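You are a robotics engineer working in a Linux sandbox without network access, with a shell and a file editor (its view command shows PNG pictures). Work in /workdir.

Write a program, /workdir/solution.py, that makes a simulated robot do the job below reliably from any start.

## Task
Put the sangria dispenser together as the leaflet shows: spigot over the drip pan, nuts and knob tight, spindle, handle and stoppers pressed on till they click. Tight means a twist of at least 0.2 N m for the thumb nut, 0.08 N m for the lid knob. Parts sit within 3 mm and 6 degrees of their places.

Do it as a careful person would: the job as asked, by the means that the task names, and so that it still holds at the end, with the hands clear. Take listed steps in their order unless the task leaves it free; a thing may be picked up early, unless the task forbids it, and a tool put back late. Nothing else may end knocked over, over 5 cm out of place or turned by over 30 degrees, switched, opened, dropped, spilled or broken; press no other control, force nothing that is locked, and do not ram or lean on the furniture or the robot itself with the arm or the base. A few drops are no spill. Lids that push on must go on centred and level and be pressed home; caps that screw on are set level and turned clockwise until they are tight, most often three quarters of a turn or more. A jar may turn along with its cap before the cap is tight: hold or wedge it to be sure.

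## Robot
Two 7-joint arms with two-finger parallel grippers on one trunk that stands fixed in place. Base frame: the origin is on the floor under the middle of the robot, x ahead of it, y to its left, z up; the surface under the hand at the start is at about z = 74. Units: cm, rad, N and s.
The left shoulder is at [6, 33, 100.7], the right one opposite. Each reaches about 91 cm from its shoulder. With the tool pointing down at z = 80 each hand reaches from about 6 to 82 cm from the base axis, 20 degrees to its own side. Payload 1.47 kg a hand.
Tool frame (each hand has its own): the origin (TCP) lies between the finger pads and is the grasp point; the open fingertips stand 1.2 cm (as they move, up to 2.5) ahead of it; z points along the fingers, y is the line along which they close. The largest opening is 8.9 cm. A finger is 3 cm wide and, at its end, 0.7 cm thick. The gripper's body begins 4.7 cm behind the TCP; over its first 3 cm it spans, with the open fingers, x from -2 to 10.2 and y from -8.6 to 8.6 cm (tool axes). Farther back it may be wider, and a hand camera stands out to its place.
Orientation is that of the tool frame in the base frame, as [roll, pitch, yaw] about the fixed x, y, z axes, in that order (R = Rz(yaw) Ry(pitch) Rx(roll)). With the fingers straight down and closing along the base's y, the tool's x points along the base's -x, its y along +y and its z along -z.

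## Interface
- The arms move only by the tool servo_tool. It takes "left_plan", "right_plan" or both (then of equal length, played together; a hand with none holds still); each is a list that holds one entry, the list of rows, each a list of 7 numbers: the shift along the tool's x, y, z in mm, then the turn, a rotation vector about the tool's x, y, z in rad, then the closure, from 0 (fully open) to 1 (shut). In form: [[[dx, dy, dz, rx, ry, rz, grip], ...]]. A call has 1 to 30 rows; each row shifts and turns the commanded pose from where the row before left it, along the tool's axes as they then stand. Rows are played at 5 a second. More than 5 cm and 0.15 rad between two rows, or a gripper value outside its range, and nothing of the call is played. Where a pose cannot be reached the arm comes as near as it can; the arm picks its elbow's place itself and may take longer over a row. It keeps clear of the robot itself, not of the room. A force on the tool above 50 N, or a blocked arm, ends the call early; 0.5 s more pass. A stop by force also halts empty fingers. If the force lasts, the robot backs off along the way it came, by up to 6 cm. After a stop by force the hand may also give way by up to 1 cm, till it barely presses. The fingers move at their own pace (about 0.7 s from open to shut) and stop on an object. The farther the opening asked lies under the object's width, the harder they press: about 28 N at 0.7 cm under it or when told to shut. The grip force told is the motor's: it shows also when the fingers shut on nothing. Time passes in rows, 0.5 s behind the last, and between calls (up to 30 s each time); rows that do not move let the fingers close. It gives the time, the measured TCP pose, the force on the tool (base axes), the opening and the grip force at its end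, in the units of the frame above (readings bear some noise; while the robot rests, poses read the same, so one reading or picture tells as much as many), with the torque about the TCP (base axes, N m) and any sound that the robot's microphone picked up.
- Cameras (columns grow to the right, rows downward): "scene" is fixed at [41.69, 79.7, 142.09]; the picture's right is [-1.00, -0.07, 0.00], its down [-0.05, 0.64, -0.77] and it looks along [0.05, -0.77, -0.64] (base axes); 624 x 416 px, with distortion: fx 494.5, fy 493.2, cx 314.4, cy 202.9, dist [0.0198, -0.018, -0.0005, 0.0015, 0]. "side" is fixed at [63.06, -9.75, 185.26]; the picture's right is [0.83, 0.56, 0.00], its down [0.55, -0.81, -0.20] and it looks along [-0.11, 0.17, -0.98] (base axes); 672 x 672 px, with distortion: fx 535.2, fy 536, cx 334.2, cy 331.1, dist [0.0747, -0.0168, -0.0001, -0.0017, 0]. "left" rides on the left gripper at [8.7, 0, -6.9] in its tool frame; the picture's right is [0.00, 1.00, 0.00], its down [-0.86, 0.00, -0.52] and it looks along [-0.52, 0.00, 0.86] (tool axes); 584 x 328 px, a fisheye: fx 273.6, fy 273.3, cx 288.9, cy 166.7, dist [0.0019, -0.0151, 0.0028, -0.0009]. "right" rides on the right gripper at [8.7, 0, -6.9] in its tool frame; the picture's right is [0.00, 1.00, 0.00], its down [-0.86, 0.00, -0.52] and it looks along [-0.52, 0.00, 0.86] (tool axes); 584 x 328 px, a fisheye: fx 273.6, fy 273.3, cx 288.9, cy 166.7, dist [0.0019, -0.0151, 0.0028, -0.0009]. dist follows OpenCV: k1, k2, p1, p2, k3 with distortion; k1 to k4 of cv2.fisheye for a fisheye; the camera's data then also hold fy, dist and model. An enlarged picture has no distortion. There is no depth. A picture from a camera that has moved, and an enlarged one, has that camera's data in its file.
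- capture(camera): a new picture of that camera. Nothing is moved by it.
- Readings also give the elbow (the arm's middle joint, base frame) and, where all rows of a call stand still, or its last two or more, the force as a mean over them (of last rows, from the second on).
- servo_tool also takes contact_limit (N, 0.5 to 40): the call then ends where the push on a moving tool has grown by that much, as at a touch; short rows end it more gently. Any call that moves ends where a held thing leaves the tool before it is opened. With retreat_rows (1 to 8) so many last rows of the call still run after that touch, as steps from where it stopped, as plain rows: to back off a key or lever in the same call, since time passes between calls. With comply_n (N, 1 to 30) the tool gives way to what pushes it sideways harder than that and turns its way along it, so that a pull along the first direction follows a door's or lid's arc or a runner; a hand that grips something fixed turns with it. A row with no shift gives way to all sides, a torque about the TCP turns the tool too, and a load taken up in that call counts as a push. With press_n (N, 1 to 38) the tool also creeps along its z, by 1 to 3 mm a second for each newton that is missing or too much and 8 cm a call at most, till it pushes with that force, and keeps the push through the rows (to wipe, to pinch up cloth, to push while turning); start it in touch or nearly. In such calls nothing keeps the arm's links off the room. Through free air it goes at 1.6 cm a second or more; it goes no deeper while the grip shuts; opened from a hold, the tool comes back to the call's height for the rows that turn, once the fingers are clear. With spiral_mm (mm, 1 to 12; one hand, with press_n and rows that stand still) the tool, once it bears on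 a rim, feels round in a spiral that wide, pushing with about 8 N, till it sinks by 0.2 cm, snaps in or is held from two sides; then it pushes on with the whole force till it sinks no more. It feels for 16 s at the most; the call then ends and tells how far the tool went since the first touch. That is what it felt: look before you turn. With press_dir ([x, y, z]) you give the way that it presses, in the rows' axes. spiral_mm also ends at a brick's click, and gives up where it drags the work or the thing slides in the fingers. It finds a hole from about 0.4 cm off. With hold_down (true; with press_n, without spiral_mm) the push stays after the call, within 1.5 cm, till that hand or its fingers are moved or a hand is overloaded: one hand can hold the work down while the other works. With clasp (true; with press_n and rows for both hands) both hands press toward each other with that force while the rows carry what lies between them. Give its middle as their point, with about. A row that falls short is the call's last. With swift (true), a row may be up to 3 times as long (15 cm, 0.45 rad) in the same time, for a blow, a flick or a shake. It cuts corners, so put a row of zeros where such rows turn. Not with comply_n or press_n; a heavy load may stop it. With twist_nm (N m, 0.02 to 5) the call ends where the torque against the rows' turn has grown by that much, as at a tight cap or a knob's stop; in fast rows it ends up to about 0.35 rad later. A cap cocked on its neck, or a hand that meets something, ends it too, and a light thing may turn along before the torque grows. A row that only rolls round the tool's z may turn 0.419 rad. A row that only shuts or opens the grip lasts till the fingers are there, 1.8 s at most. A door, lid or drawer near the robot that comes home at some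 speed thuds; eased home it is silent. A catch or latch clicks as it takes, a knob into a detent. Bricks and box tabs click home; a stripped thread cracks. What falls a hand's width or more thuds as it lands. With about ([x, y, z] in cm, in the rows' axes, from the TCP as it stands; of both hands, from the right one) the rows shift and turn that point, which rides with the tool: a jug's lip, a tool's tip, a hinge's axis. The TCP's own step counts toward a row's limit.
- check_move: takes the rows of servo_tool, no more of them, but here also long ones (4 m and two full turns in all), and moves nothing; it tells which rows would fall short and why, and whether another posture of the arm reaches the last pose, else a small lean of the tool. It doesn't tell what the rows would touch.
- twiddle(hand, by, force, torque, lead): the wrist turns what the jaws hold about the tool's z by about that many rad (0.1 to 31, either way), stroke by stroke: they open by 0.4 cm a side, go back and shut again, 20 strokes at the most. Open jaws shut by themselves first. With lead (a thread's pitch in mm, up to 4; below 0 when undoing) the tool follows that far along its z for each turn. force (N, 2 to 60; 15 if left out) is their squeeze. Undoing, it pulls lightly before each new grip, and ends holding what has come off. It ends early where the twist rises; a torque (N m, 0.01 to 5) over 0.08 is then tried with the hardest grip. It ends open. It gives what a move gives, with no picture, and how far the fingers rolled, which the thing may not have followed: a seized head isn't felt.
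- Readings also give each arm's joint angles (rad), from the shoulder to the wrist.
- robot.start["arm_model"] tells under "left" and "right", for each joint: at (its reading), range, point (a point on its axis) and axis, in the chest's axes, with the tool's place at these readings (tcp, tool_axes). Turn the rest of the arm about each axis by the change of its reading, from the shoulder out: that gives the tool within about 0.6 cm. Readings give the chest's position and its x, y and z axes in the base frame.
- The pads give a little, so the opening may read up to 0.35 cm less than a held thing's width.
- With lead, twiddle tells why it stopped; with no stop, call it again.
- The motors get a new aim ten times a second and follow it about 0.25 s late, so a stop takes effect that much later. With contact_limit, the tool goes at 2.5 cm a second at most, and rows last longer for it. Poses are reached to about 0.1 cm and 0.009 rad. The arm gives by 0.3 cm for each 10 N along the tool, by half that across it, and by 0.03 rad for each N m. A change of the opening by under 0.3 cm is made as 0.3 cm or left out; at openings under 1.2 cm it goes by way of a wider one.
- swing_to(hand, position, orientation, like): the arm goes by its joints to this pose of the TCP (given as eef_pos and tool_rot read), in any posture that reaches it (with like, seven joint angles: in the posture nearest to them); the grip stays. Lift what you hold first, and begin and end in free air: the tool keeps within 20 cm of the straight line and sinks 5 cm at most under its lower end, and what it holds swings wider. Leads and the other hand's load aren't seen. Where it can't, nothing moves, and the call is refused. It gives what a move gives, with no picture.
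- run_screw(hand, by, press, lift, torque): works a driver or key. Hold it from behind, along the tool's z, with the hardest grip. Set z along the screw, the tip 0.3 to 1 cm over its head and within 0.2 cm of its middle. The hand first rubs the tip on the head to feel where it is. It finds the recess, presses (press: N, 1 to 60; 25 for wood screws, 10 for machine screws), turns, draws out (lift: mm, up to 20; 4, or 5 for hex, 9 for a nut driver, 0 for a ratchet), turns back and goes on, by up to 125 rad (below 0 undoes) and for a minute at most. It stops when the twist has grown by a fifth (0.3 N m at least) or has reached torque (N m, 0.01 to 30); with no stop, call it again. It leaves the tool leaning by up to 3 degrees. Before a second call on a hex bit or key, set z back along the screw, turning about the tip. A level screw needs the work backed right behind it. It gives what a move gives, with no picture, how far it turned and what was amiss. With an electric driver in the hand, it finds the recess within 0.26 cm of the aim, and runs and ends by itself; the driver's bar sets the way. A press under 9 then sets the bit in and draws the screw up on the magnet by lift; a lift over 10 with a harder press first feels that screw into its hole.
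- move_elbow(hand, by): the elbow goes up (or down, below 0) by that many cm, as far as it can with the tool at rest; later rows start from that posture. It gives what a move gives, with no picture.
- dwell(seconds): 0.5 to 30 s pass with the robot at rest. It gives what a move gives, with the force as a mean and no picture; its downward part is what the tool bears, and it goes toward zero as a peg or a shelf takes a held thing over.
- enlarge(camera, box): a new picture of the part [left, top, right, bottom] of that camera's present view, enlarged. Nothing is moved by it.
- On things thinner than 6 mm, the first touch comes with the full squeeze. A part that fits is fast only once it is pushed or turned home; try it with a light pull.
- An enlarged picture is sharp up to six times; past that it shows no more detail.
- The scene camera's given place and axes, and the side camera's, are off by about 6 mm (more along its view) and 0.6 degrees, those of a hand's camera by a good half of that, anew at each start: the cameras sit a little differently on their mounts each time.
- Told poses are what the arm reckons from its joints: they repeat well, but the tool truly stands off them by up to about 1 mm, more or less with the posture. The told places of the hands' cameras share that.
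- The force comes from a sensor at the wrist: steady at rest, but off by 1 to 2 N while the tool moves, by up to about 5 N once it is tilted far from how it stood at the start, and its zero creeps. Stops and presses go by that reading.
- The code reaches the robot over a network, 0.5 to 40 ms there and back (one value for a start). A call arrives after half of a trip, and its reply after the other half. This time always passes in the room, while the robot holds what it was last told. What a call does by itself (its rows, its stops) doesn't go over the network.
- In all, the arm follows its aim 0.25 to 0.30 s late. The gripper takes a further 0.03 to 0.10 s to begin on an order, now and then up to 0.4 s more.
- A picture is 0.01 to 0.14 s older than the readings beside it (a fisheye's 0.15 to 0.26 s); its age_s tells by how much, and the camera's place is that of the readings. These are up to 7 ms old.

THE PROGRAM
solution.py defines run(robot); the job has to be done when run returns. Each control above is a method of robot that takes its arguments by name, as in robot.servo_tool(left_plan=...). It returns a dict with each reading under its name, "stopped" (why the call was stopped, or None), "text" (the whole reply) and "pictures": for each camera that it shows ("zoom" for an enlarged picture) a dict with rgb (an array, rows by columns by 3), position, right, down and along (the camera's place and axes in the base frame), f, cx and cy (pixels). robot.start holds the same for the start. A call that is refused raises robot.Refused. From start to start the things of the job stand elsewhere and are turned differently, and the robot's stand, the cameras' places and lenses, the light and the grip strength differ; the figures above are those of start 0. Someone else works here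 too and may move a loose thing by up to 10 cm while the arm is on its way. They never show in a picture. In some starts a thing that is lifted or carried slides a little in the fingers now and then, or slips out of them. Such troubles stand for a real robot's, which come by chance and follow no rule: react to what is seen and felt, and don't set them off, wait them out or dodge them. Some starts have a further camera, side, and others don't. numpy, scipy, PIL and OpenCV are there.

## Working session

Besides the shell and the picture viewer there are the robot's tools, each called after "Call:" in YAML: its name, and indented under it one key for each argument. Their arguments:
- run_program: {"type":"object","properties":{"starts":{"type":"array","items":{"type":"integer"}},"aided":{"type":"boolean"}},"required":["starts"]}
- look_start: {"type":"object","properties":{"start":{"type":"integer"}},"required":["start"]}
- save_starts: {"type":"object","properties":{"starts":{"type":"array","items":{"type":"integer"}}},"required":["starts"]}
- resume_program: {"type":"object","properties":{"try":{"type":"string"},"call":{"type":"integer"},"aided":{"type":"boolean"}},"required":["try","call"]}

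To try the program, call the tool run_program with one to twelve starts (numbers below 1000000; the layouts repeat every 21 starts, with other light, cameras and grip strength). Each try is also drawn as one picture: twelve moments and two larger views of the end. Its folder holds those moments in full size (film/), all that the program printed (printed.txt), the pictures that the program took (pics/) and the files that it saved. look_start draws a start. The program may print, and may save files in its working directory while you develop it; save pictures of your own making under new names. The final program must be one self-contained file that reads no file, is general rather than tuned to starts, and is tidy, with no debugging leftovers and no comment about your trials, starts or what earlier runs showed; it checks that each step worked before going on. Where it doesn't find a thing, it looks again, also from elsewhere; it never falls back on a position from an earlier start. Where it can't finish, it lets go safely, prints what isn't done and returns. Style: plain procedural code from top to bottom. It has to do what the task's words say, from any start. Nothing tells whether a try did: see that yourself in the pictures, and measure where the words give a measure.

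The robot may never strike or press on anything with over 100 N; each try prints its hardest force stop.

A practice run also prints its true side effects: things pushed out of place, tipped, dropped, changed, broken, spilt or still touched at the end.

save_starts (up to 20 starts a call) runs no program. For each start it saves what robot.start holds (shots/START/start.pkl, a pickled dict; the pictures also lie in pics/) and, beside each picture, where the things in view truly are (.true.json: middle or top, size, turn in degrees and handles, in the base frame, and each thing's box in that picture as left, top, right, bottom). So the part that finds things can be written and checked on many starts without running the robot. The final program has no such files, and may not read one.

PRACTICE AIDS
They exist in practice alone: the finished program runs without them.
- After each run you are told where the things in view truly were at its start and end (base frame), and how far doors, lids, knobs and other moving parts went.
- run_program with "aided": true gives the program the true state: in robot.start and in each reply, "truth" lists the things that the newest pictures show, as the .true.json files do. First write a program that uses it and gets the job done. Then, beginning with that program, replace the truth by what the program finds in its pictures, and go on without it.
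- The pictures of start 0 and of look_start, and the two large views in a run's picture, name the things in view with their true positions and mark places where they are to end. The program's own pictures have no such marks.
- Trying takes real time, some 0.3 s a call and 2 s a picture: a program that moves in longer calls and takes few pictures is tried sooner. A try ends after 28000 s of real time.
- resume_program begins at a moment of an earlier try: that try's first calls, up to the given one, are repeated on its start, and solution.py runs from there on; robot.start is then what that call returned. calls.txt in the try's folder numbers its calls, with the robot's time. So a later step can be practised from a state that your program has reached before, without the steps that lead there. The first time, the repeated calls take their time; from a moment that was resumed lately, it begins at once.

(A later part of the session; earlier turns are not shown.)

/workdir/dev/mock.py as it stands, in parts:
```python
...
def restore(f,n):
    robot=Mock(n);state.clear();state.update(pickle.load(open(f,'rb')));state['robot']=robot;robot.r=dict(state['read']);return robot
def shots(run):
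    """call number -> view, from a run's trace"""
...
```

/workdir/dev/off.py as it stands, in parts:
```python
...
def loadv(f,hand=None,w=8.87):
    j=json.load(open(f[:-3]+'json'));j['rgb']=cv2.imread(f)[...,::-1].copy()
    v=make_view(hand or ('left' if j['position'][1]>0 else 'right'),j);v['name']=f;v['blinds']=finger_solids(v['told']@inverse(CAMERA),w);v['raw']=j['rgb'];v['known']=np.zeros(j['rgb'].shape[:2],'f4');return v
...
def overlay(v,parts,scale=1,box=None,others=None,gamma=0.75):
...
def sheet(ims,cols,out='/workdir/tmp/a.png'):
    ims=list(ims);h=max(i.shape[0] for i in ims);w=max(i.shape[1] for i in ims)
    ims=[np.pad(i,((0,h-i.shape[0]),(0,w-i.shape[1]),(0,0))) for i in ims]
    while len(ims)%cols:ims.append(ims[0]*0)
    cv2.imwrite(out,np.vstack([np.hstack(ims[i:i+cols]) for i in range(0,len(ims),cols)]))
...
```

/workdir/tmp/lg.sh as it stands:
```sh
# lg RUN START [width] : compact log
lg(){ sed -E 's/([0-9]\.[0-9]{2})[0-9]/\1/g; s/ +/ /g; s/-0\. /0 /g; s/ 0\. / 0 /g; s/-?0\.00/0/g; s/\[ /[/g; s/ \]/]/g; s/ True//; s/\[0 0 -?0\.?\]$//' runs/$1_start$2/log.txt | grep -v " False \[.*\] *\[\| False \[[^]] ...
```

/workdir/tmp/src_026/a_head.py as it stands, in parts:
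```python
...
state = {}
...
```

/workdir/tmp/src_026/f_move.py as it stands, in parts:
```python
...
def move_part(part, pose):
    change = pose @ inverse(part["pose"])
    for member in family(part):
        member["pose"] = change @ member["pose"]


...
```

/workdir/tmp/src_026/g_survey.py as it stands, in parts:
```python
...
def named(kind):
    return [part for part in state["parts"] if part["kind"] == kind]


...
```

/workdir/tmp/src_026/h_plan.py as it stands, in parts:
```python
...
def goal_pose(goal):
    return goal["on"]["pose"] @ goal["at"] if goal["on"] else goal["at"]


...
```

```bash
cd /workdir && . tmp/lg.sh; lg 026 66 200 | head -60 | grep -v "^[0-9/]* search" | cut -c1-150; cat tmp/v2.py; cat dev/mock.py; ls runs/026_start66/ runs/026_start66/pics | head -150 | tr '\n' ' '
```

```text
45/29 calib left [48.09 5.74 74.00] 0.03 [0.42 0.30 0 0 0 0]
63/42 calib right [48.30 5.55 73.93] 0.03 [-0.04 0.19 0 0 0 0]
63/42 found shelf [([43.4, 26.8], 0.67, 0.67), ([43.8, 26.8], 0.44, 0.57), ([43.4, 26.7], 0.36, 0.38)]
63/42 found lid [([73.1, -6.3], 0.69, 0.68), ([72.7, -5.8], 0.44, 0.55)]
63/42 found basket [([65.9, -24.9], 0.61, 0.64)]
63/42 found leg [([42.5, 41.5], 0.57, 0.71), ([72.5, 43.0], 0.54, 0.66), ([31.4, 25.3], 0.54, 0.74)]
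63/42 found leg [([72.5, 43.0], 0.54, 0.66), ([31.4, 25.3], 0.54, 0.74), ([60.2, 44.4], 0.39, 0.66)]
63/42 found leg [([31.4, 25.3], 0.54, 0.74), ([60.2, 44.4], 0.39, 0.66)]
63/42 found leg [([60.2, 44.4], 0.39, 0.66), ([64.1, 48.6], 0.24, 0.3)]
63/42 found blue stopper [([51.0, -28.5], 0.69, 0.67)]
63/42 found red stopper [([58.9, -14.3], 0.7, 0.65)]
63/42 found ice tube [([72.0, -18.5], 0.62, 0.61), ([59.4, 28.0], 0.43, 0.46), ([58.9, 23.1], 0.39, 0.44)]
63/42 found pan [([34.9, -19.1], 0.64, 0.71), ([35.1, -18.4], 0.5, 0.59), ([35.8, -19.4], 0.39, 0.45)]
63/42 found nut [([54.2, -20.9], 0.68, 0.68), ([42.9, -8.6], 0.61, 0.6), ([32.3, 6.0], 0.55, 0.53)]
63/42 found nut [([42.9, -8.6], 0.61, 0.6), ([32.3, 6.0], 0.55, 0.53)]
63/42 found nut [([32.3, 6.0], 0.55, 0.53)]
63/42 found nut [([36.4, -28.7], 0.43, 0.7)]
63/42 found knob [([59.1, 38.7], 0.45, 0.65), ([70.7, 7.6], 0.29, 0.45)]
63/42 found grate [([45.3, -18.8], 0.7, 0.73), ([44.6, -17.5], 0.61, 0.62), ([46.2, -20.5], 0.58, 0.61)]
63/42 found handle [([68.8, 6.6], 0.4, 0.67), ([73.0, 8.5], 0.35, 0.63), ([68.9, 8.5], 0.26, 0.48)]
63/42 found jar [([60.2, 26.5], 0.44, 0.53), ([60.3, 26.2], 0.29, 0.46)]
63/42 found spindle [([58.9, -26.1], 0.31, 0.51), ([55.9, -26.7], 0.3, 0.53), ([57.3, -28.8], 0.28, 0.54)]
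103/50 match leg [59.92 44.47 74.] [0 0 1.] 0.58 0.55 100
103/50 confirm leg [59.92 44.47 74.] [0 0 1.]
113/57 match nut [36.44 -28.64 74.] [0 0 1.] 0.66 0.60 89
113/57 confirm nut [36.44 -28.64 74.] [0 0 1.]
125/63 match handle [68.95 6.52 74.88] [0.90 0.42 0.05] 0.42 0.59 105
125/63 match handle [72.98 8.70 74.88] [-0.85 -0.52 0.05] 0.31 0.38 -9
125/63 confirm handle [68.95 6.52 74.88] [0.90 0.42 0.05]
142/70 match jar [60.38 26.69 74.] [0 0 1.] 0.36 0.38 -66
142/70 match jar [60.23 26.69 74.] [0 0 1.] 0.28 0.37 -97
214/117 match jar [60.54 26.71 74.] [0 0 1.] 0.31 0.43 118
214/117 match jar [61.59 31.89 74.] [0. 0 1.] 0.21 0.28 -507
214/117 match jar [62.78 27.99 74.] [0 0 1.] 0.18 0.21 -810
214/117 match jar [62.71 28.10 74.] [0 0 1.] 0.17 0.19 -933
214/117 confirm jar [60.54 26.71 74.] [0 0 1.]
230/124 match spindle [56.30 -26.39 74.72] [0.78 -0.56 0.24] 0.33 0.57 95
230/124 match spindle [59.00 -25.88 74.72] [-0.75 -0.61 0.24] 0.23 0.30 -57
230/124 match spindle [57.67 -28.05 74.72] [0.32 0.91 0.24] 0.21 0.27 -71
230/124 match spindle [59.32 -24.99 74.72] [-0.53 -0.80 0.24] 0.21 0.30 -58
230/124 match spindle [55.69 -27.82 74.72] [0.81 0.53 0.24] 0.21 0.27 -69
230/124 match spindle [55.58 -28.80 74.72] [0.66 0.70 0.24] 0.21 0.26 -77
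230/124 confirm spindle [56.30 -26.39 74.72] [0.78 -0.56 0.24]
230/124 STEP 0 base cpu 97 18:32:40
230/124 STEP 1 leg cpu 102 18:32:45
230/124 JOB leg -> base left cost 0.75 tilt 0 lean 0 [59.92 44.47 74.] [51.25 -0.85 75.8]
250/129 refit leg 0.70 [0 -0.33 0] [0. 0 0.]
259/135 take leg left False 2.55 2.60 [0 0.01 0]
266/140 refit leg 0.70 [0 0 0.02] 
266/140 slid [0.11 0.10 0.03] sight [-0.41 0.44 -0.79]
266/141 refit base 0.78 [0.03 0.17 0] 
[-0.08 0.10 0.03]
281/150 refit base 0.72 [-0.03 0.02 0] 
exec(open('dev/mock.py').read())
# v2.py size run:call ...
S=int(sys.argv[1]);ims=[]
for a in sys.argv[2:]:
    r,n,c=a.split(':');sh=shots(f'runs/{r}_start{n}');ks=sorted(k for k in sh if k<=int(c.rstrip('-')));k=ks[-1-c.count('-')]
    im=cv2.imread(sh[k][0]);im=(255*(im/255.)**0.7).astype(np.uint8);im=cv2.resize(im,(S,S),interpolation=cv2.INTER_AREA)
    cv2.putText(im,f'{n}:{k}',(5,20),0,0.6,(0,255,255),2);ims.append(im)
sheet(ims,min(len(ims),1200//S))
exec(open('/workdir/dev/off.py').read())
def log(*a):
    if VERBOSE: print(*a)
def trace(*a): pass
def dump(*a): pass
VERBOSE=False
class Mock:
    class Refused(Exception): pass
    def __init__(s,n):
        s.start=pickle.load(open(f'/workdir/shots/{n%21%20}/start.pkl','rb'));s.r={k:v for k,v in s.start.items() if k!='pictures'};s.swings=0
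    def put(s,h,q):
        T=links(h,q)[1];s.r[h+'_joint angles']=list(q);s.r[h+'_eef_pos']=list(T[:3,3]);s.r[h+'_tool_rot']=list(Rotation.from_matrix(T[:3,:3]).as_euler('xyz'))
    def swing_to(s,hand,position,orientation,like):
        s.r['clock']+=0.7+np.abs(np.array(like)-s.r[hand+'_joint angles']).max()/0.89;s.put(hand,np.array(like));s.swings+=1;return dict(s.r)
    def dwell(s,seconds): return dict(s.r)
def boot(n):
    robot=Mock(n);state.clear();state.update(robot=robot,read=dict(robot.start));read_arms(robot.start)
    for hand, y in zip(HANDS, (48, -48)):
        state[hand]["home"] = solve(hand, shifted(pointing(0, 0.1), [30, y, 114]))[0][0]
    return robot
def restore(f,n):
    robot=Mock(n);state.clear();state.update(pickle.load(open(f,'rb')));state['robot']=robot;robot.r=dict(state['read']);return robot
def shots(run):
    """call number -> view, from a run's trace"""
    out={};fs=sorted(glob.glob(run+'/pics/*_zoom.png'),key=lambda f:int(os.path.basename(f).split('_')[0]))
    n=sum(l.split()[2]=='enlar' for l in open(run+'/trace.txt'));fs=fs[-n:]
    for l in open(run+'/trace.txt'):
        t=l.split()
        if t[2]=='enlar':
            f=fs[len(out)]
            out[int(t[0])]=(f,'left' if t[3]=='l' else 'right',float(l.split(' w')[-1].split()[0]))
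    return out
def confirms(run,kind):
    sh=shots(run);res=[]
    for l in open(run+'/log.txt'):
        if ' confirm '+kind in l:
            c=int(l.split()[0].split('/')[1]);res.append([loadv(*sh[k]) for k in sorted(k for k in sh if k<=c)[-2:]])
    return res
def crop(v,p,size=300,r=None,draw=True):
    m,rad=extent(p);c=project(v,m[None])[0];h=int((r or rad*1.25)*v['f']/np.linalg.norm(camera(v)[:3,3]-m));c=np.clip(c,h,583-h).astype(int)
    return overlay(v,[p] if draw else [],size/(2*h),[c[0]-h,c[1]-h,c[0]+h,c[1]+h])[:size,:size]
def runof(n): return f'runs/013_start{n}' if n in (0,1,3,6,7,8,9) else f'runs/018_start{n}' if n in (14,16,17,18,19) else f'runs/015_start{n}'
def survey_views(n,count=16):
    sh=shots(runof(n));return [loadv(*sh[k]) for k in sorted(sh)[:count]]
runs/026_start66/: calls.txt end.pkl film film.png log.txt pics printed.txt s0.pkl s1.pkl solution.py t156.pkl t183.pkl trace.txt  runs/026_start66/pics: 000_left.json 000_left.png 000_right.json 000_right.png 000_scene.json 000_scene.png 000_side.json 000_side.png 004_zoom.json 004_zoom.png 005_zoom.json 005_zoom.png 009_zoom.json 009_zoom.png 010_zoom.json 010_zoom.png 013_zoom.json 013_zoom.png 014_zoom.json 014_zoom.png 018_zoom.json 018_zoom.png 019_zoom.json 019_zoom.png 024_zoom.json 024_zoom.png 028_zoom.json 028_zoom.png 031_zoom.json 031_zoom.png 035_zoom.json 035_zoom.png 040_zoom.json 040_zoom.png 043_zoom.json 043_zoom.png 047_zoom.json 047_zoom.png 051_zoom.json 051_zoom.png 057_zoom.json 057_zoom.png 061_zoom.json 061_zoom.png 066_zoom.json 066_zoom.png 069_zoom.json 069_zoom.png 073_zoom.json 073_zoom.png 077_zoom.json 077_zoom.png 082_zoom.json 082_zoom.png 086_zoom.json 086_zoom.png 089_zoom.json 089_zoom.png 090_zoom.json 090_zoom.png 094_zoom.json 094_zoom.png 095_zoom.json 095_zoom.png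 098_zoom.json 098_zoom.png 099_zoom.json 099_zoom.png 102_zoom.json 102_zoom.png 103_zoom.json 103_zoom.png 108_zoom.json 108_zoom.png 111_zoom.json 111_zoom.png 116_zoom.json 116_zoom.png 120_zoom.json 120_zoom.png 125_zoom.json 125_zoom.png 128_zoom.json 128_zoom.png 132_zoom.json 132_zoom.png 135_zoom.json 135_zoom.png 138_zoom.json 138_zoom.png 143_zoom.json 143_zoom.png 146_zoom.json 146_zoom.png 152_zoom.json 152_zoom.png 164_zoom.json 164_zoom.png 165_zoom.json 165_zoom.png 174_zoom.json 174_zoom.png 175_zoom.json 175_zoom.png 178_zoom.json 178_zoom.png 181_zoom.json 181_zoom.png 187_zoom.json 187_zoom.png 190_zoom.json 190_zoom.png 193_zoom.json 193_zoom.png 197_zoom.json 197_zoom.png 200_zoom.json 200_zoom.png 204_zoom.json 204_zoom.png 207_zoom.json 207_zoom.png 211_zoom.json 211_zoom.png 
```

```bash
cd /workdir && cat src/d_vision.py src/g_survey.py
```

```text
# ---------------------------------------------------------------- fitting parts to pictures

def make_view(hand, picture):
    axes = Rotation.from_matrix(np.array([picture[k] for k in ("right", "down", "along")]).T).as_matrix()
    told = frame(picture["position"])
    told[:3, :3] = axes
    rgb = cv2.GaussianBlur(np.asarray(picture["rgb"], np.float32), (0, 0), 0.8)
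    return dict(hand=hand, told=told, rgb=rgb, log=np.log(rgb + 25), f=picture["f"],
                centre=np.array([picture["cx"], picture["cy"]]), blinds=[])


def camera(view):
    mount = state[view["hand"]]["mount"]
    return view["told"] @ frame(mount[:3], mount[3:])


def project(view, points):
    local = apply(inverse(camera(view)), points)
    return local[..., :2] / np.maximum(local[..., 2:], 1e-3) * view["f"] + view["centre"]


def sample(image, pixels):
    pixels = np.asarray(pixels, np.float32)
    return cv2.remap(image, pixels[..., 0], pixels[..., 1], cv2.INTER_LINEAR, borderMode=cv2.BORDER_REPLICATE)


def in_picture(view, pixels, border=4):
    return ((pixels > border) & (pixels < np.array(view["rgb"].shape[1::-1]) - 1 - border)).all(-1)


def in_sight(points, eye, solids):
    """Which points no solid hides from the eye."""
    far = np.linalg.norm(eye - points, axis=1)[:, None]
    steps = np.clip(np.hstack([0 * far + np.linspace(0.35, 5, 32) ** 2, far - np.arange(8, 15, 0.6)]), 0.12, far - 1)
    rays = points[:, None] + unit(eye - points)[:, None] * steps[..., None]
    return distance(rays, solids, 0.1).min(1) > -0.015


def shown_edges(parts, view, others):
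    """The edge points of some parts that a view can show, and their directions."""
    eye = camera(view)[:3, 3]
    points, ways = [], []
    for part in parts:
        spacing = 5 * np.linalg.norm(eye - part["pose"][:3, 3]) / view["f"]
        own = edges(part["kind"], apply(inverse(part["pose"]), eye), spacing)
        points.append(apply(part["pose"], own[0]))
        ways.append(own[1] @ part["pose"][:3, :3].T)
    points, ways = np.vstack(points), np.vstack(ways)
    seen = in_picture(view, project(view, points))
    seen[seen] = in_sight(points[seen], eye, solids_of(parts + others, ["solids"]) + view["blinds"])
    return points[seen], ways[seen]


def edge_normals(view, points, ways):
    """Where edge points lie in a view, and the directions across their edges."""
    pixels = project(view, points)
    return pixels, unit(project(view, points + 0.01 * ways) - pixels)[:, ::-1] * [-1, 1]


def edge_profiles(view, pixels, normals, reach):
    """Searches across each edge point: the strength of the edges met, by half pixels, and their exact places."""
    steps = np.arange(-2 * reach - 3, 2 * reach + 4) / 2
    line = pixels[:, None] + steps[:, None] * normals[:, None]
    shade = sum(sample(view["log"], line + k * normals[:, None, ::-1] * [-1, 1]) for k in (-2, 0, 2)) / 3
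    slope = np.linalg.norm(shade[:, 4:] - shade[:, :-4], axis=2) / 2
    before, here, after = slope[:, :-2], slope[:, 1:-1], slope[:, 2:]
    strength = ((here >= before) & (here > after)) * here ** 2 / (here ** 2 + 0.02 ** 2)
    place = steps[3:-3] + 0.25 * np.clip((before - after) / np.minimum(before - 2 * here + after, -1e-6), -1, 1)
    return strength * in_picture(view, line[:, 3:-3], 2), place


def edge_slopes(view, points, normals, pivot):
    """How many pixels edge points move across their edges with a shift and a turn in the pivot's axes."""
    eye = camera(view)
    local = apply(inverse(eye), points)
    pull = np.column_stack([normals, -(normals * local[:, :2]).sum(1) / local[:, 2]]) * view["f"] / local[:, 2:]
    pull = pull @ eye[:3, :3].T @ pivot[:3, :3]
    return np.hstack([pull, np.cross(apply(inverse(pivot), points), pull)])


def fit(parts, views, others, spread, pivot=None):
    """Moves some parts as one till their edges meet those in the views.

    Gives the first one's pose and the share of the edges that do. spread tells how far the parts may be off,
    as a shift and a turn in the pivot's axes.
    """
    pose = parts[0]["pose"]
    pivot = frame(extent(parts[0])[0]) if pivot is None else pivot
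    spread = np.asarray(spread) + 1e-6
    total = np.zeros(6)
    random = np.random.default_rng(0)
    for number, scatter in enumerate((1.5, 0.7, 0.3, 0.1, 0, 0, 0)):
        if number % 2 == 0:
            anew = [new_part(part["kind"], pose @ inverse(parts[0]["pose"]) @ part["pose"]) for part in parts]
            visible = [(view, *shown_edges(anew, view, others)) for view in views]
            if sum(len(entry[1]) for entry in visible) >= 15:
                moved, shown = anew, [entry for entry in visible if len(entry[1])]
            elif number == 0:
                return pose, 0.0
        since = pose @ inverse(moved[0]["pose"])
        placed = [(view, apply(since, points), ways @ since[:3, :3].T) for view, points, ways in shown]
        placed = [(view, points, *edge_normals(view, points, ways)) for view, points, ways in placed]
        slopes = np.vstack([edge_slopes(view, points, normals, pivot) for view, points, _, normals in placed])
        trials = random.uniform(-scatter, scatter, (1200 if scatter else 1, 6)) * spread
        trials[0] = 0
        moves = trials @ slopes.T
        reach = int(np.clip(np.percentile(np.abs(moves[:50]), 99), 3, 70))
        profiles = [edge_profiles(view, pixels, normals, reach) for view, _, pixels, normals in placed]
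        strength, place = (np.vstack([profile[i] for profile in profiles]) for i in (0, 1))
        rows = np.arange(len(strength))
        if scatter:
            blur = max(2.0, reach / 5)
            merit = ndimage.gaussian_filter1d(ndimage.maximum_filter1d(strength, int(blur) * 2 + 1), blur / 2)
            merit = merit[rows, np.clip(np.rint(2 * (moves + reach)).astype(int), 0, 4 * reach)].mean(1)
            step = trials[np.argmax(merit - 0.005 * (((total + trials) / spread) ** 2).sum(1))]
        else:
            best = np.argmax(strength * np.exp(-0.5 * (place / 2.5) ** 2), axis=1)
            weight, miss, step = strength[rows, best], place[rows, best], np.zeros(6)
            for _ in range(6):
                trust = weight / (1 + ((miss - slopes @ step) / 1.5) ** 2) ** 2
                step = np.linalg.solve(slopes.T @ (slopes * trust[:, None]) + np.diag(4 / spread ** 2),
                                       slopes.T @ (trust * miss) - 4 * total / spread ** 2)
        total += step
        pose = pivot @ frame(step[:3], step[3:]) @ inverse(pivot) @ pose
        pivot = pivot @ frame(step[:3])
    return pose, float(np.mean(weight * np.exp(-0.5 * ((miss - slopes @ step) / 1.2) ** 2)))


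def calibrate(hand, base, views):
    """Fits the mount of a hand's camera so that its views of the base agree. Gives how far each is off."""
    prior = np.diag(np.array([1, 1, 0.1, 0.001, 0.001, 1, 0.4, 0.4, 0.5, 0.007, 0.007, 0.007]) ** -2.0)
    for spread in ([0.5, 0.5, 0.5, 0.004, 0.004, 0.015], [0.2, 0.2, 0.2, 0.005, 0.005, 0.008]):
        pivot, blocks = frame(base["pose"][:3, 3]), []
        for view in views:
            pose, quality = fit([base], [view], [], spread)
            points, ways = shown_edges([base], view, [])
            if quality > 0.45 and len(points) > 150:
                pixels, normals = edge_normals(view, points, ways)
                fitted = project(view, apply(pose @ inverse(base["pose"]), points))
                block = np.column_stack([edge_slopes(view, points, normals, pivot),
                                         -edge_slopes(view, points, normals, camera(view)),
                                         ((fitted - pixels) * normals).sum(1)])
                blocks.append(block * np.linalg.norm((view["told"] - pivot)[:3, 3]) / view["f"] / len(points) ** 0.5)
        if len(blocks) < 2:
            return np.ones(1)
        total = np.r_[0, 0, base["pose"][2, 3] - TABLE, rotvec(base["pose"] @ inverse(level(base["pose"]))), state[hand]["mount"]]
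        misses = np.zeros(len(blocks))
        for _ in range(4):
            rows = np.vstack([block / np.hypot(0.02, miss / 3) for block, miss in zip(blocks, misses)])
            step = np.linalg.solve(rows[:, :12].T @ rows[:, :12] + prior, rows[:, :12].T @ rows[:, 12] - prior @ total)
            misses = np.array([np.linalg.norm(block @ np.r_[step, -1]) for block in blocks])
        base["pose"] = pivot @ frame(step[:3], step[3:6]) @ inverse(pivot) @ base["pose"]
        state[hand]["mount"] = (total + step)[6:]
    return misses


# ---------------------------------------------------------------- finding parts on the table

def silhouette(view, solids):
    """Which pixels of a view some solids cover."""
    mask = np.zeros(view["rgb"].shape[:2], np.uint8)
    for pose, shape in solids:
        points = apply(pose, np.vstack(rims(shape)))
        points = np.linspace(points, np.roll(points, 1, 0), 8).reshape(-1, 3)
        points = points[apply(inverse(camera(view)), points)[:, 2] > 2]
        if len(points) > 2:
            corners = np.clip(project(view, points), -30000, 30000).astype(np.int32)
            cv2.fillConvexPoly(mask, cv2.convexHull(corners), 1)
    return mask


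def ramp(value, low, high):
    return np.clip((value - low) / (high - low), 0, 1)


def colour_map(view, colour):
    """How well each pixel has a colour, judged against the table's own in that view."""
    top = silhouette(view, solids_of(state["table"], ["marks"])) > silhouette(view, view["blinds"])
    pixels, darker = (view["rgb"][top][::7], 50) if top.sum() > 1000 else (view["rgb"].reshape(-1, 3)[::7], 85)
    white = np.median(pixels[pixels.sum(1) >= np.percentile(pixels.sum(1), darker)], axis=0)
    red, green, blue = np.moveaxis(np.log((view["rgb"] + 6) / (white + 6)), -1, 0)
    warm, yellow, light = red - green, green - blue, (red + green + blue) / 3
    plain = ramp(np.hypot(warm, yellow), 0.4, 0.2)
    return np.float32({
        "wood": lambda: ramp(warm, 0.2, 0.35) * ramp(yellow - 0.3 * warm, -0.05, 0.1) * ramp(yellow - warm, 0.5, 0.25),
        "brass": lambda: np.maximum(ramp(yellow - np.maximum(warm, 0), 0.1, 0.35), 0.8 * ramp(light, 0.1, 0.3)),
        "red": lambda: ramp(warm, 0.3, 0.5) * ramp(yellow - 0.3 * warm, 0.05, -0.1),
        "blue": lambda: ramp(blue - red, 0.4, 0.7),
        "black": lambda: plain * ramp(light, -0.55, -0.9),
        "grey": lambda: plain * ramp(light, -0.25, -0.45),
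        "steel": lambda: plain,
        "pale": lambda: 2 * ramp(np.hypot(warm, yellow), 0.2, 0.1) * ramp(light, -0.6, -0.35) - 0.6,
    }[colour]())


def plan_view(views, height, grid, colour):
    """The views' mean edge directions and colour on a level plane, where no known part hides it."""
    coarse = grid.shape[1::-1]
    if grid[1, 0, 0] - grid[0, 0, 0] > 0.2:
        grid = cv2.resize(grid, None, fx=2, fy=2)
    total = np.zeros((*grid.shape[:2], 3), np.float32)
    count = np.zeros(grid.shape[:2], np.float32)
    for view in views:
        pixels = project(view, np.dstack([grid, np.full(grid.shape[:2], TABLE + height)]))
        free = in_picture(view, pixels) * (1 - sample(view["known"], pixels))
        shade = sample(view["log"], pixels)
        dx, dy = cv2.Sobel(shade, -1, 0, 1) / 8, cv2.Sobel(shade, -1, 1, 0) / 8
        xx, yy, xy = (cv2.transform(product, np.ones((1, 3))) for product in (dx * dx, dy * dy, dx * dy))
        energy = xx + yy + 0.03 ** 2
        tint = sample(view["tint"], pixels) if colour else 0 * xx
        total += np.dstack([(xx - yy) / energy, 2 * xy / energy, tint]) * free[..., None]
        count += free
    return cv2.resize(total / (count[..., None] + 0.2), coarse, interpolation=cv2.INTER_AREA)


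def candidates(kind, rest, views, area, count):
    """The likeliest places of a part that rests in a given way, best first, within an area (x0, x1, y0, y1)."""
    shape = KINDS[kind]
    points, ways = edges(kind, apply(inverse(rest), [0, 0.01, 1000]), 0.1)
    points, ways = apply(rest, points), ways @ rest[:3, :3].T
    solids = solids_of([new_part(kind, rest)], ["solids"])
    keep = in_sight(points, np.array([0, 0, 1000]), solids) & (np.abs(ways[:, 2]) < 0.95)
    keep &= (points[:, 2] > 0.5) | (points[:, 2].max() < 0.5)
    points, ways = points[keep], ways[keep]
    size = np.hypot(points[:, 0], points[:, 1]).max()
    pitch = 0.15 if size < 8 else 0.3 if size < 40 else 0.6
    half = int(size / pitch) + 6
    grid = np.dstack(np.meshgrid(np.arange(area[0] - size, area[1] + size, pitch),
                                 np.arange(area[2] - size, area[3] + size, pitch), indexing="ij"))
    for view in views:
        view["tint"] = shape["colour"] and colour_map(view, shape["colour"])
    layer = np.rint(points[:, 2] / 1.5)
    layers = [k for k in np.unique(layer) if np.mean(layer == k) > 0.025]
    maps = {k: plan_view(views, np.median(points[layer == k, 2]), grid, shape["colour"]) for k in layers}
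    main = max(layers, key=lambda k: np.sum(layer == k))
    cells = np.dstack(np.meshgrid(*[np.arange(-half, half + 1) * pitch] * 2, indexing="ij"))
    cells = np.dstack([cells, np.full(cells.shape[:2], np.median(points[layer == main, 2]) - 0.15)])
    inside = np.float32(distance(cells, solids or solids_of([new_part(kind, rest)], ["marks"])) < 0)
    span = 2 * np.pi / (shape["fold"] or 1) if shape["fold"] or abs(rest[2, 2]) < 0.9 else 1e-3
    yaws = np.arange(0, shape.get("sway", span / 2), min(0.2, 3.5 * pitch / size))
    yaws = np.r_[yaws, -yaws[1:]]
    scores = []
    for yaw in yaws:
        cell = np.rint(apply(spin(yaw), points)[:, :2] / pitch).astype(int) + half
        twice = 2 * (np.arctan2(ways[:, 1], ways[:, 0]) + yaw)
        score = 0
        for k in layers:
            for channel, value in enumerate((-np.cos(twice), -np.sin(twice))):
                kernel = np.zeros_like(inside)
                np.add.at(kernel, tuple(cell[layer == k].T), value[layer == k] / len(points))
                score = score + cv2.filter2D(maps[k][..., channel], -1, kernel, borderType=cv2.BORDER_CONSTANT)
        if shape["colour"]:
            kernel = cv2.warpAffine(inside, cv2.getRotationMatrix2D((half, half), np.degrees(yaw), 1), inside.shape)
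            score = np.maximum(score, 0) * cv2.filter2D(maps[main][..., 2], -1, kernel / kernel.sum())
        scores.append(score)
    scores = np.array(scores) * ((grid >= area[0::2]) & (grid <= area[1::2])).all(2)
    found = []
    while len(found) < count and scores.max() > 0.05:
        k, i, j = np.unravel_index(scores.argmax(), scores.shape)
        found.append((scores[k, i, j], frame((*grid[i, j], TABLE), (0, 0, yaws[k])) @ rest))
        near, alike = int(1.2 / pitch), np.abs(wrap((yaws - yaws[k]) * 2 * np.pi / span)) < 0.7
        scores[alike, max(i - near, 0):i + near, max(j - near, 0):j + near] = 0
    return found


def paint_known(views, parts, tops):
    """Marks in each view what the fingers and the known parts cover, and the table's edge.

    Where the tops of flat parts are to be searched, only their edges are marked.
    """
    flat = [part for part in parts if tops and part["kind"] in FLAT]
    solids = solids_of(without(parts, flat), ["solids"]) + [solid for solid in solids_of(flat) if solid[1][4] < 1]
    solids += [(part["pose"], disc(0, 2, 5.5)) for part in parts if part["kind"] == "jar"]
    for view in views:
        edge = cv2.morphologyEx(silhouette(view, solids_of(state["table"], ["marks"])), cv2.MORPH_GRADIENT, np.ones((7, 7)))
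        for pixel in project(view, shown_edges(flat, view, [])[0]) if flat else []:
            cv2.circle(edge, np.rint(pixel).astype(int).tolist(), 2, 1, -1)
        view["known"] = np.float32(cv2.dilate(silhouette(view, solids + view["blinds"]) | edge, np.ones((5, 5))))


def can_rest(part, others):
    """Whether a part would rest on the table or on other parts, and not stand inside one."""
    core = np.vstack([apply(pose, (np.vstack(rims(shape))[::4] + [shape[0], shape[1], (shape[2] + shape[3]) / 2]) / 2)
                      for pose, shape in solids_of([part])])
    filled = [(pose, shape if shape[7] > extent(part)[1] else [*shape[:7], 0, 0]) for pose, shape in solids_of(others)]
    skin = part_points([part])
    low = skin[skin[:, 2] < skin[:, 2].min() + 0.3]
    return distance(core, filled).min() >= 0 and (low[:, 2].min() < TABLE + 0.5 or distance(low - 0.3 * UP, filled).min() < 0.3)


def loose_spread(part, reach):
    """How a part that lies on the table may be off: in x and y, and in its yaw unless it is round."""
    is_round = KINDS[part["kind"]]["fold"] == 0 and abs(part["pose"][2, 2]) > 0.9
    return np.array([reach, reach, 0, 0, 0, 0 if is_round else 0.8 * reach / extent(part)[1]])


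def search(kind, views, others, area, rests=None, close=False):
    """The best matches of a kind of part in some views, best first, as (merit, pose, share of edges seen)."""
    rests = rests or rests_of(kind)[:1]
    paint_known(views, others, len(rests) > 1)
    likely = [candidates(kind, rest, views, area, 10 if abs(rest[2, 2]) < 0.3 else 5) for rest in rests]
    likely = sorted(((score, new_part(kind, pose)) for some in likely for score, pose in some), key=lambda one: -one[0])
    found = []
    for score, part in likely:
        if len(rests) > 1 and not can_rest(part, others):
            continue
        if found and score < 0.5 * top:
            break
        top, quality = max(score, top if found else 0), 0.0
        for reach in (0.4, 0.7) if close else (0.4,):
            pose, better = fit([part], views, others, loose_spread(part, reach))
            if better > quality:
                part["pose"], quality = pose, better
        if kind == "table" or can_rest(part, others):
            found.append((np.sqrt(score * quality), part["pose"], quality))
    return sorted(found, key=lambda match: -match[0])


# ---------------------------------------------------------------- knowing where things are

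LOOSE = ["shelf", "lid", "basket", "leg", "leg", "leg", "leg", "blue stopper", "red stopper", "ice tube", "pan",
         "nut", "nut", "nut", "nut", "knob", "grate", "handle", "jar", "spindle"]


def named(kind):
    return [part for part in state["parts"] if part["kind"] == kind]


def table_area(point=None, reach=0.0):
    """The table's top, or its part around a point, as (x0, x1, y0, y1)."""
    middle = state["table"][0]["pose"][:2, 3]
    low, high = middle - [32.3, 41.4], middle + [27, 41.4]
    if point is not None:
        low, high = np.clip(point[:2] - reach, low, high - 1), np.clip(point[:2] + reach, low + 1, high)
    return np.array([low[0], high[0], low[1], high[1]])


def overview():
    """Views of the whole table, from high above it."""
    views = []
    for x, lean in ((46, 0.1), (55, 0.6)):
        for hand, y in zip(HANDS, (22, -22)):
            travel(hand, solve(hand, shifted(pointing(0, lean), [x, y, 118]))[0][0], alone=False)
            call("dwell", seconds=0.5)
            views += [snap(hand, [left, 0, left + 250, 250]) for left in (55, 275)]
    return views


def find_fixture(kind, views, area):
    found = search(kind, views, state["parts"], area)
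    if not found:
        raise Trouble(f"the {kind} is not to be seen")
    return new_part(kind, found[0][1])


def survey():
    """Finds the table and the base, fits the cameras' mounts on the base, then finds the loose parts."""
    floor = (np.eye(4), slab(0, TABLE, 300, 300))
    state.update(parts=[], table=[], reserved=[], room=[floor, (np.eye(4), slab(TABLE, TABLE + 17, 300, 300))])
    views = overview()
    state["table"] = [find_fixture("table", views, np.array([40, 85, -25, 25]))]
    table = state["table"][0]["pose"]
    for kind in ("leaflet", "base"):
        state["parts"].append(find_fixture(kind, views, table_area()))
    base = named("base")[0]
    poses = []
    for hand in HANDS:
        views += look_around(base["pose"][:3, 3] + 3 * UP, 12, 4, [hand], [base])
        fitted = dict(base)
        if np.median(calibrate(hand, fitted, [view for view in views if view["hand"] == hand])) > 0.15:
            raise Trouble(f"the {hand} camera's views of the base do not agree")
        poses.append(fitted["pose"])
        log("calib", hand, fitted["pose"][:3, 3], yaw_of(fitted["pose"]), state[hand]["mount"])  # DEV
    base["pose"] = frame((*np.mean(poses, axis=0)[:2, 3], TABLE), (0, 0, yaw_of(sum(poses))))
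    doubtful = []
    for kind in LOOSE:
        found = search(kind, views, known_parts(), table_area())
        part = new_part(kind, found[0][1] if found else np.eye(4))
        part["lost"] = not found or found[0][0] < 0.2
        log("found", kind, [(np.round(f[1][:2, 3], 1).tolist(), round(float(f[0]), 2), round(f[2], 2)) for f in found[:3]])  # DEV
        state["parts"].append(part)
        if part["lost"] or found[0][0] < 0.45 or abs(part["pose"][2, 2]) < 0.9:
            doubtful.append(part)
    state["room"] = [floor, (table, slab(0, 150, 20, 300, x=53))]
    state["room"] += [(table, slab(0, high, 33, 50, y=side * far)) for side in (-1, 1) for high, far in ((3.5, 97), (10, 103))]
    for part in doubtful:
        locate(part, views)


def possible_rests(kind, area):
    """The ways in which a part may have come to rest within an area: on the table, or on a flat part."""
    near = [part for part in known_parts() if part["kind"] in FLAT
            and np.linalg.norm(np.clip(part["pose"][:2, 3], area[0::2], area[1::2]) - part["pose"][:2, 3]) < extent(part)[1]]
    heights = {0.0} | {round(part["pose"][2, 3] + FLAT[part["kind"]] - TABLE, 1) for part in near}
    return [shifted(rest, height * UP) for height in sorted(heights) for rest in rests_of(kind)]


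def evidence(part, quality, views, others):
    """How strongly some views speak for a pose: by the edges that they show, and against by those they don't."""
    return (quality - 0.4) * sum(len(shown_edges([part], view, others)[0])
                                 * np.linalg.norm((camera(view) - part["pose"])[:3, 3]) for view in views)


def mouth_up(part, views):
    """Whether the top of a tube is its open end. The other end is a plain disc, with no step inside its rim."""
    votes = 0.0
    for view in views:
        for end in (1, -1):
            rings = apply(part["pose"], [at_height(outline(disc(0, 0, radius)), length_of(part["kind"]) * (end > 0))
                                         for radius in (1.5, 2.03)])
            facing = end * part["pose"][:3, 2] @ unit(camera(view)[:3, 3] - rings[0, 0])
            step = np.median(np.abs(np.diff(sample(view["log"], project(view, rings)).mean(2), axis=0)))
            votes += end * facing * (facing > 0.15) * np.clip(step / 0.2 - 1, -1, 1)
    return votes >= 0


def recognise(part, views, area, rests):
    """Notes the pose of a part if some close views show it within an area. Tells whether they do."""
    kind, others, best = part["kind"], known_parts(*family(part)), 0
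    part["lost"] = True
    for merit, pose, quality in search(kind, views, others, area, rests, close=True)[:6] if views else []:
        if pose[2, 2] < 0.9 and extent(part)[1] > 4:
            free = fit([new_part(kind, pose)], views, others, [0.4, 0.4, 0.6, 0.1, 0.1, 0.05])
            pose, quality = free if free[1] > quality + 0.04 else (pose, quality)
            pose = shifted(pose, max(TABLE - lowest([new_part(kind, pose)]), 0) * UP)
        weight = evidence(new_part(kind, pose), quality, views, others)
        log("match", kind, pose[:3, 3], pose[:3, 2], round(float(merit), 2), round(quality, 2), round(weight / 25))  # DEV
        if merit > 0.25 and quality > 0.42 and weight > best:
            fold = KINDS[kind]["fold"] or 1
            poses = [pose @ spin(2 * np.pi * i / fold) for i in range(fold)]
            move_part(part, max(poses, key=lambda pose: pose[:3, 0] @ part["pose"][:3, 0]))
            part["lost"], best = False, weight
    if not part["lost"] and kind in ("ice tube", "basket") and len(rests) > 1 and not mouth_up(part, views):
        move_part(part, part["pose"] @ inverted(length_of(kind)))
    log("confirm", kind, not part["lost"], part["pose"][:3, 3], part["pose"][:3, 2])  # DEV
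    return not part["lost"]


def confirm(part, pose, rests=None):
    """Looks closely at a likely place of a part. Tells whether it is there."""
    middle, radius = extent(new_part(part["kind"], pose))
    part["lost"] = True
    state["parts"].append(new_part(part["kind"], pose))
    try:
        views = look_around(middle, radius + 3, 2 if rests else 3, seen=state["parts"][-1:])
    finally:
        state["parts"].pop()
    area = table_area(middle, 4 if abs(pose[2, 2]) > 0.9 else max(4, radius))
    return recognise(part, views, area, rests or possible_rests(part["kind"], area))


def locate(part, views=None):
    """Finds a loose part: in the views at hand or around its last place, then anywhere on the table."""
    kind, last = part["kind"], extent(part)[0]
    part["lost"] = True
    tried = []
    for attempt in range(3):
        area, rests = table_area(), None
        if attempt == 0 and views:
            shown, rests = views, rests_of(kind)[:1]
        elif attempt == 0:
            shown, area = look_around(np.r_[last[:2], TABLE + 2], 16, 3), table_area(last, 16)
        elif attempt == 1:
            shown = overview()
        else:
            shown = [view for x in np.linspace(*area[:2], 5)[1::2] for y in np.linspace(*area[2:], 7)[1::2]
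                     for view in look_around(np.array([x, y, TABLE]), 20, 1)]
        found = search(kind, shown, known_parts(*family(part)), area, rests or possible_rests(kind, area)) if shown else []
        log("search", kind, attempt, [(np.round(f[1][:3, 3], 1).tolist(), round(f[1][2, 2], 1), round(float(f[0]), 2), round(f[2], 2)) for f in found[:4]])  # DEV
        count = len(tried) + 3
        for _, pose, _ in found:
            middle = extent(new_part(kind, pose))[0]
            if len(tried) < count and all(np.linalg.norm(middle - place) > 3 for place in tried):
                if confirm(part, pose, rests):
                    return
                tried.append(middle)
    raise Trouble(f"the {kind} is not to be found")
```

```bash
cd /workdir && export OMP_NUM_THREADS=1 OPENBLAS_NUM_THREADS=1; cat > tmp/q1.py <<'E'
exec(open('dev/mock.py').read())
restore('runs/026_start66/t156.pkl',66)
sh=shots('runs/026_start66'); print([k for k in sorted(sh) if 136<k<170])
leg=[p for p in named('leg') if p['lost']][0]
g=state['steps'][1]
move_part(leg,goal_pose(g))
ims=[]
for k in [k for k in sorted(sh) if 145<k<170]:
    v=loadv(*sh[k]); im=overlay(v,[leg],400/584,[0,0,584,584])[:400,:400].copy(); cv2.putText(im,str(k),(5,20),0,0.6,(0,255,255),2); ims.append(im)
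sheet(ims,3)
E
python tmp/q1.py
```

```text
[140, 141, 149, 150, 153, 156, 161, 164, 167]
```

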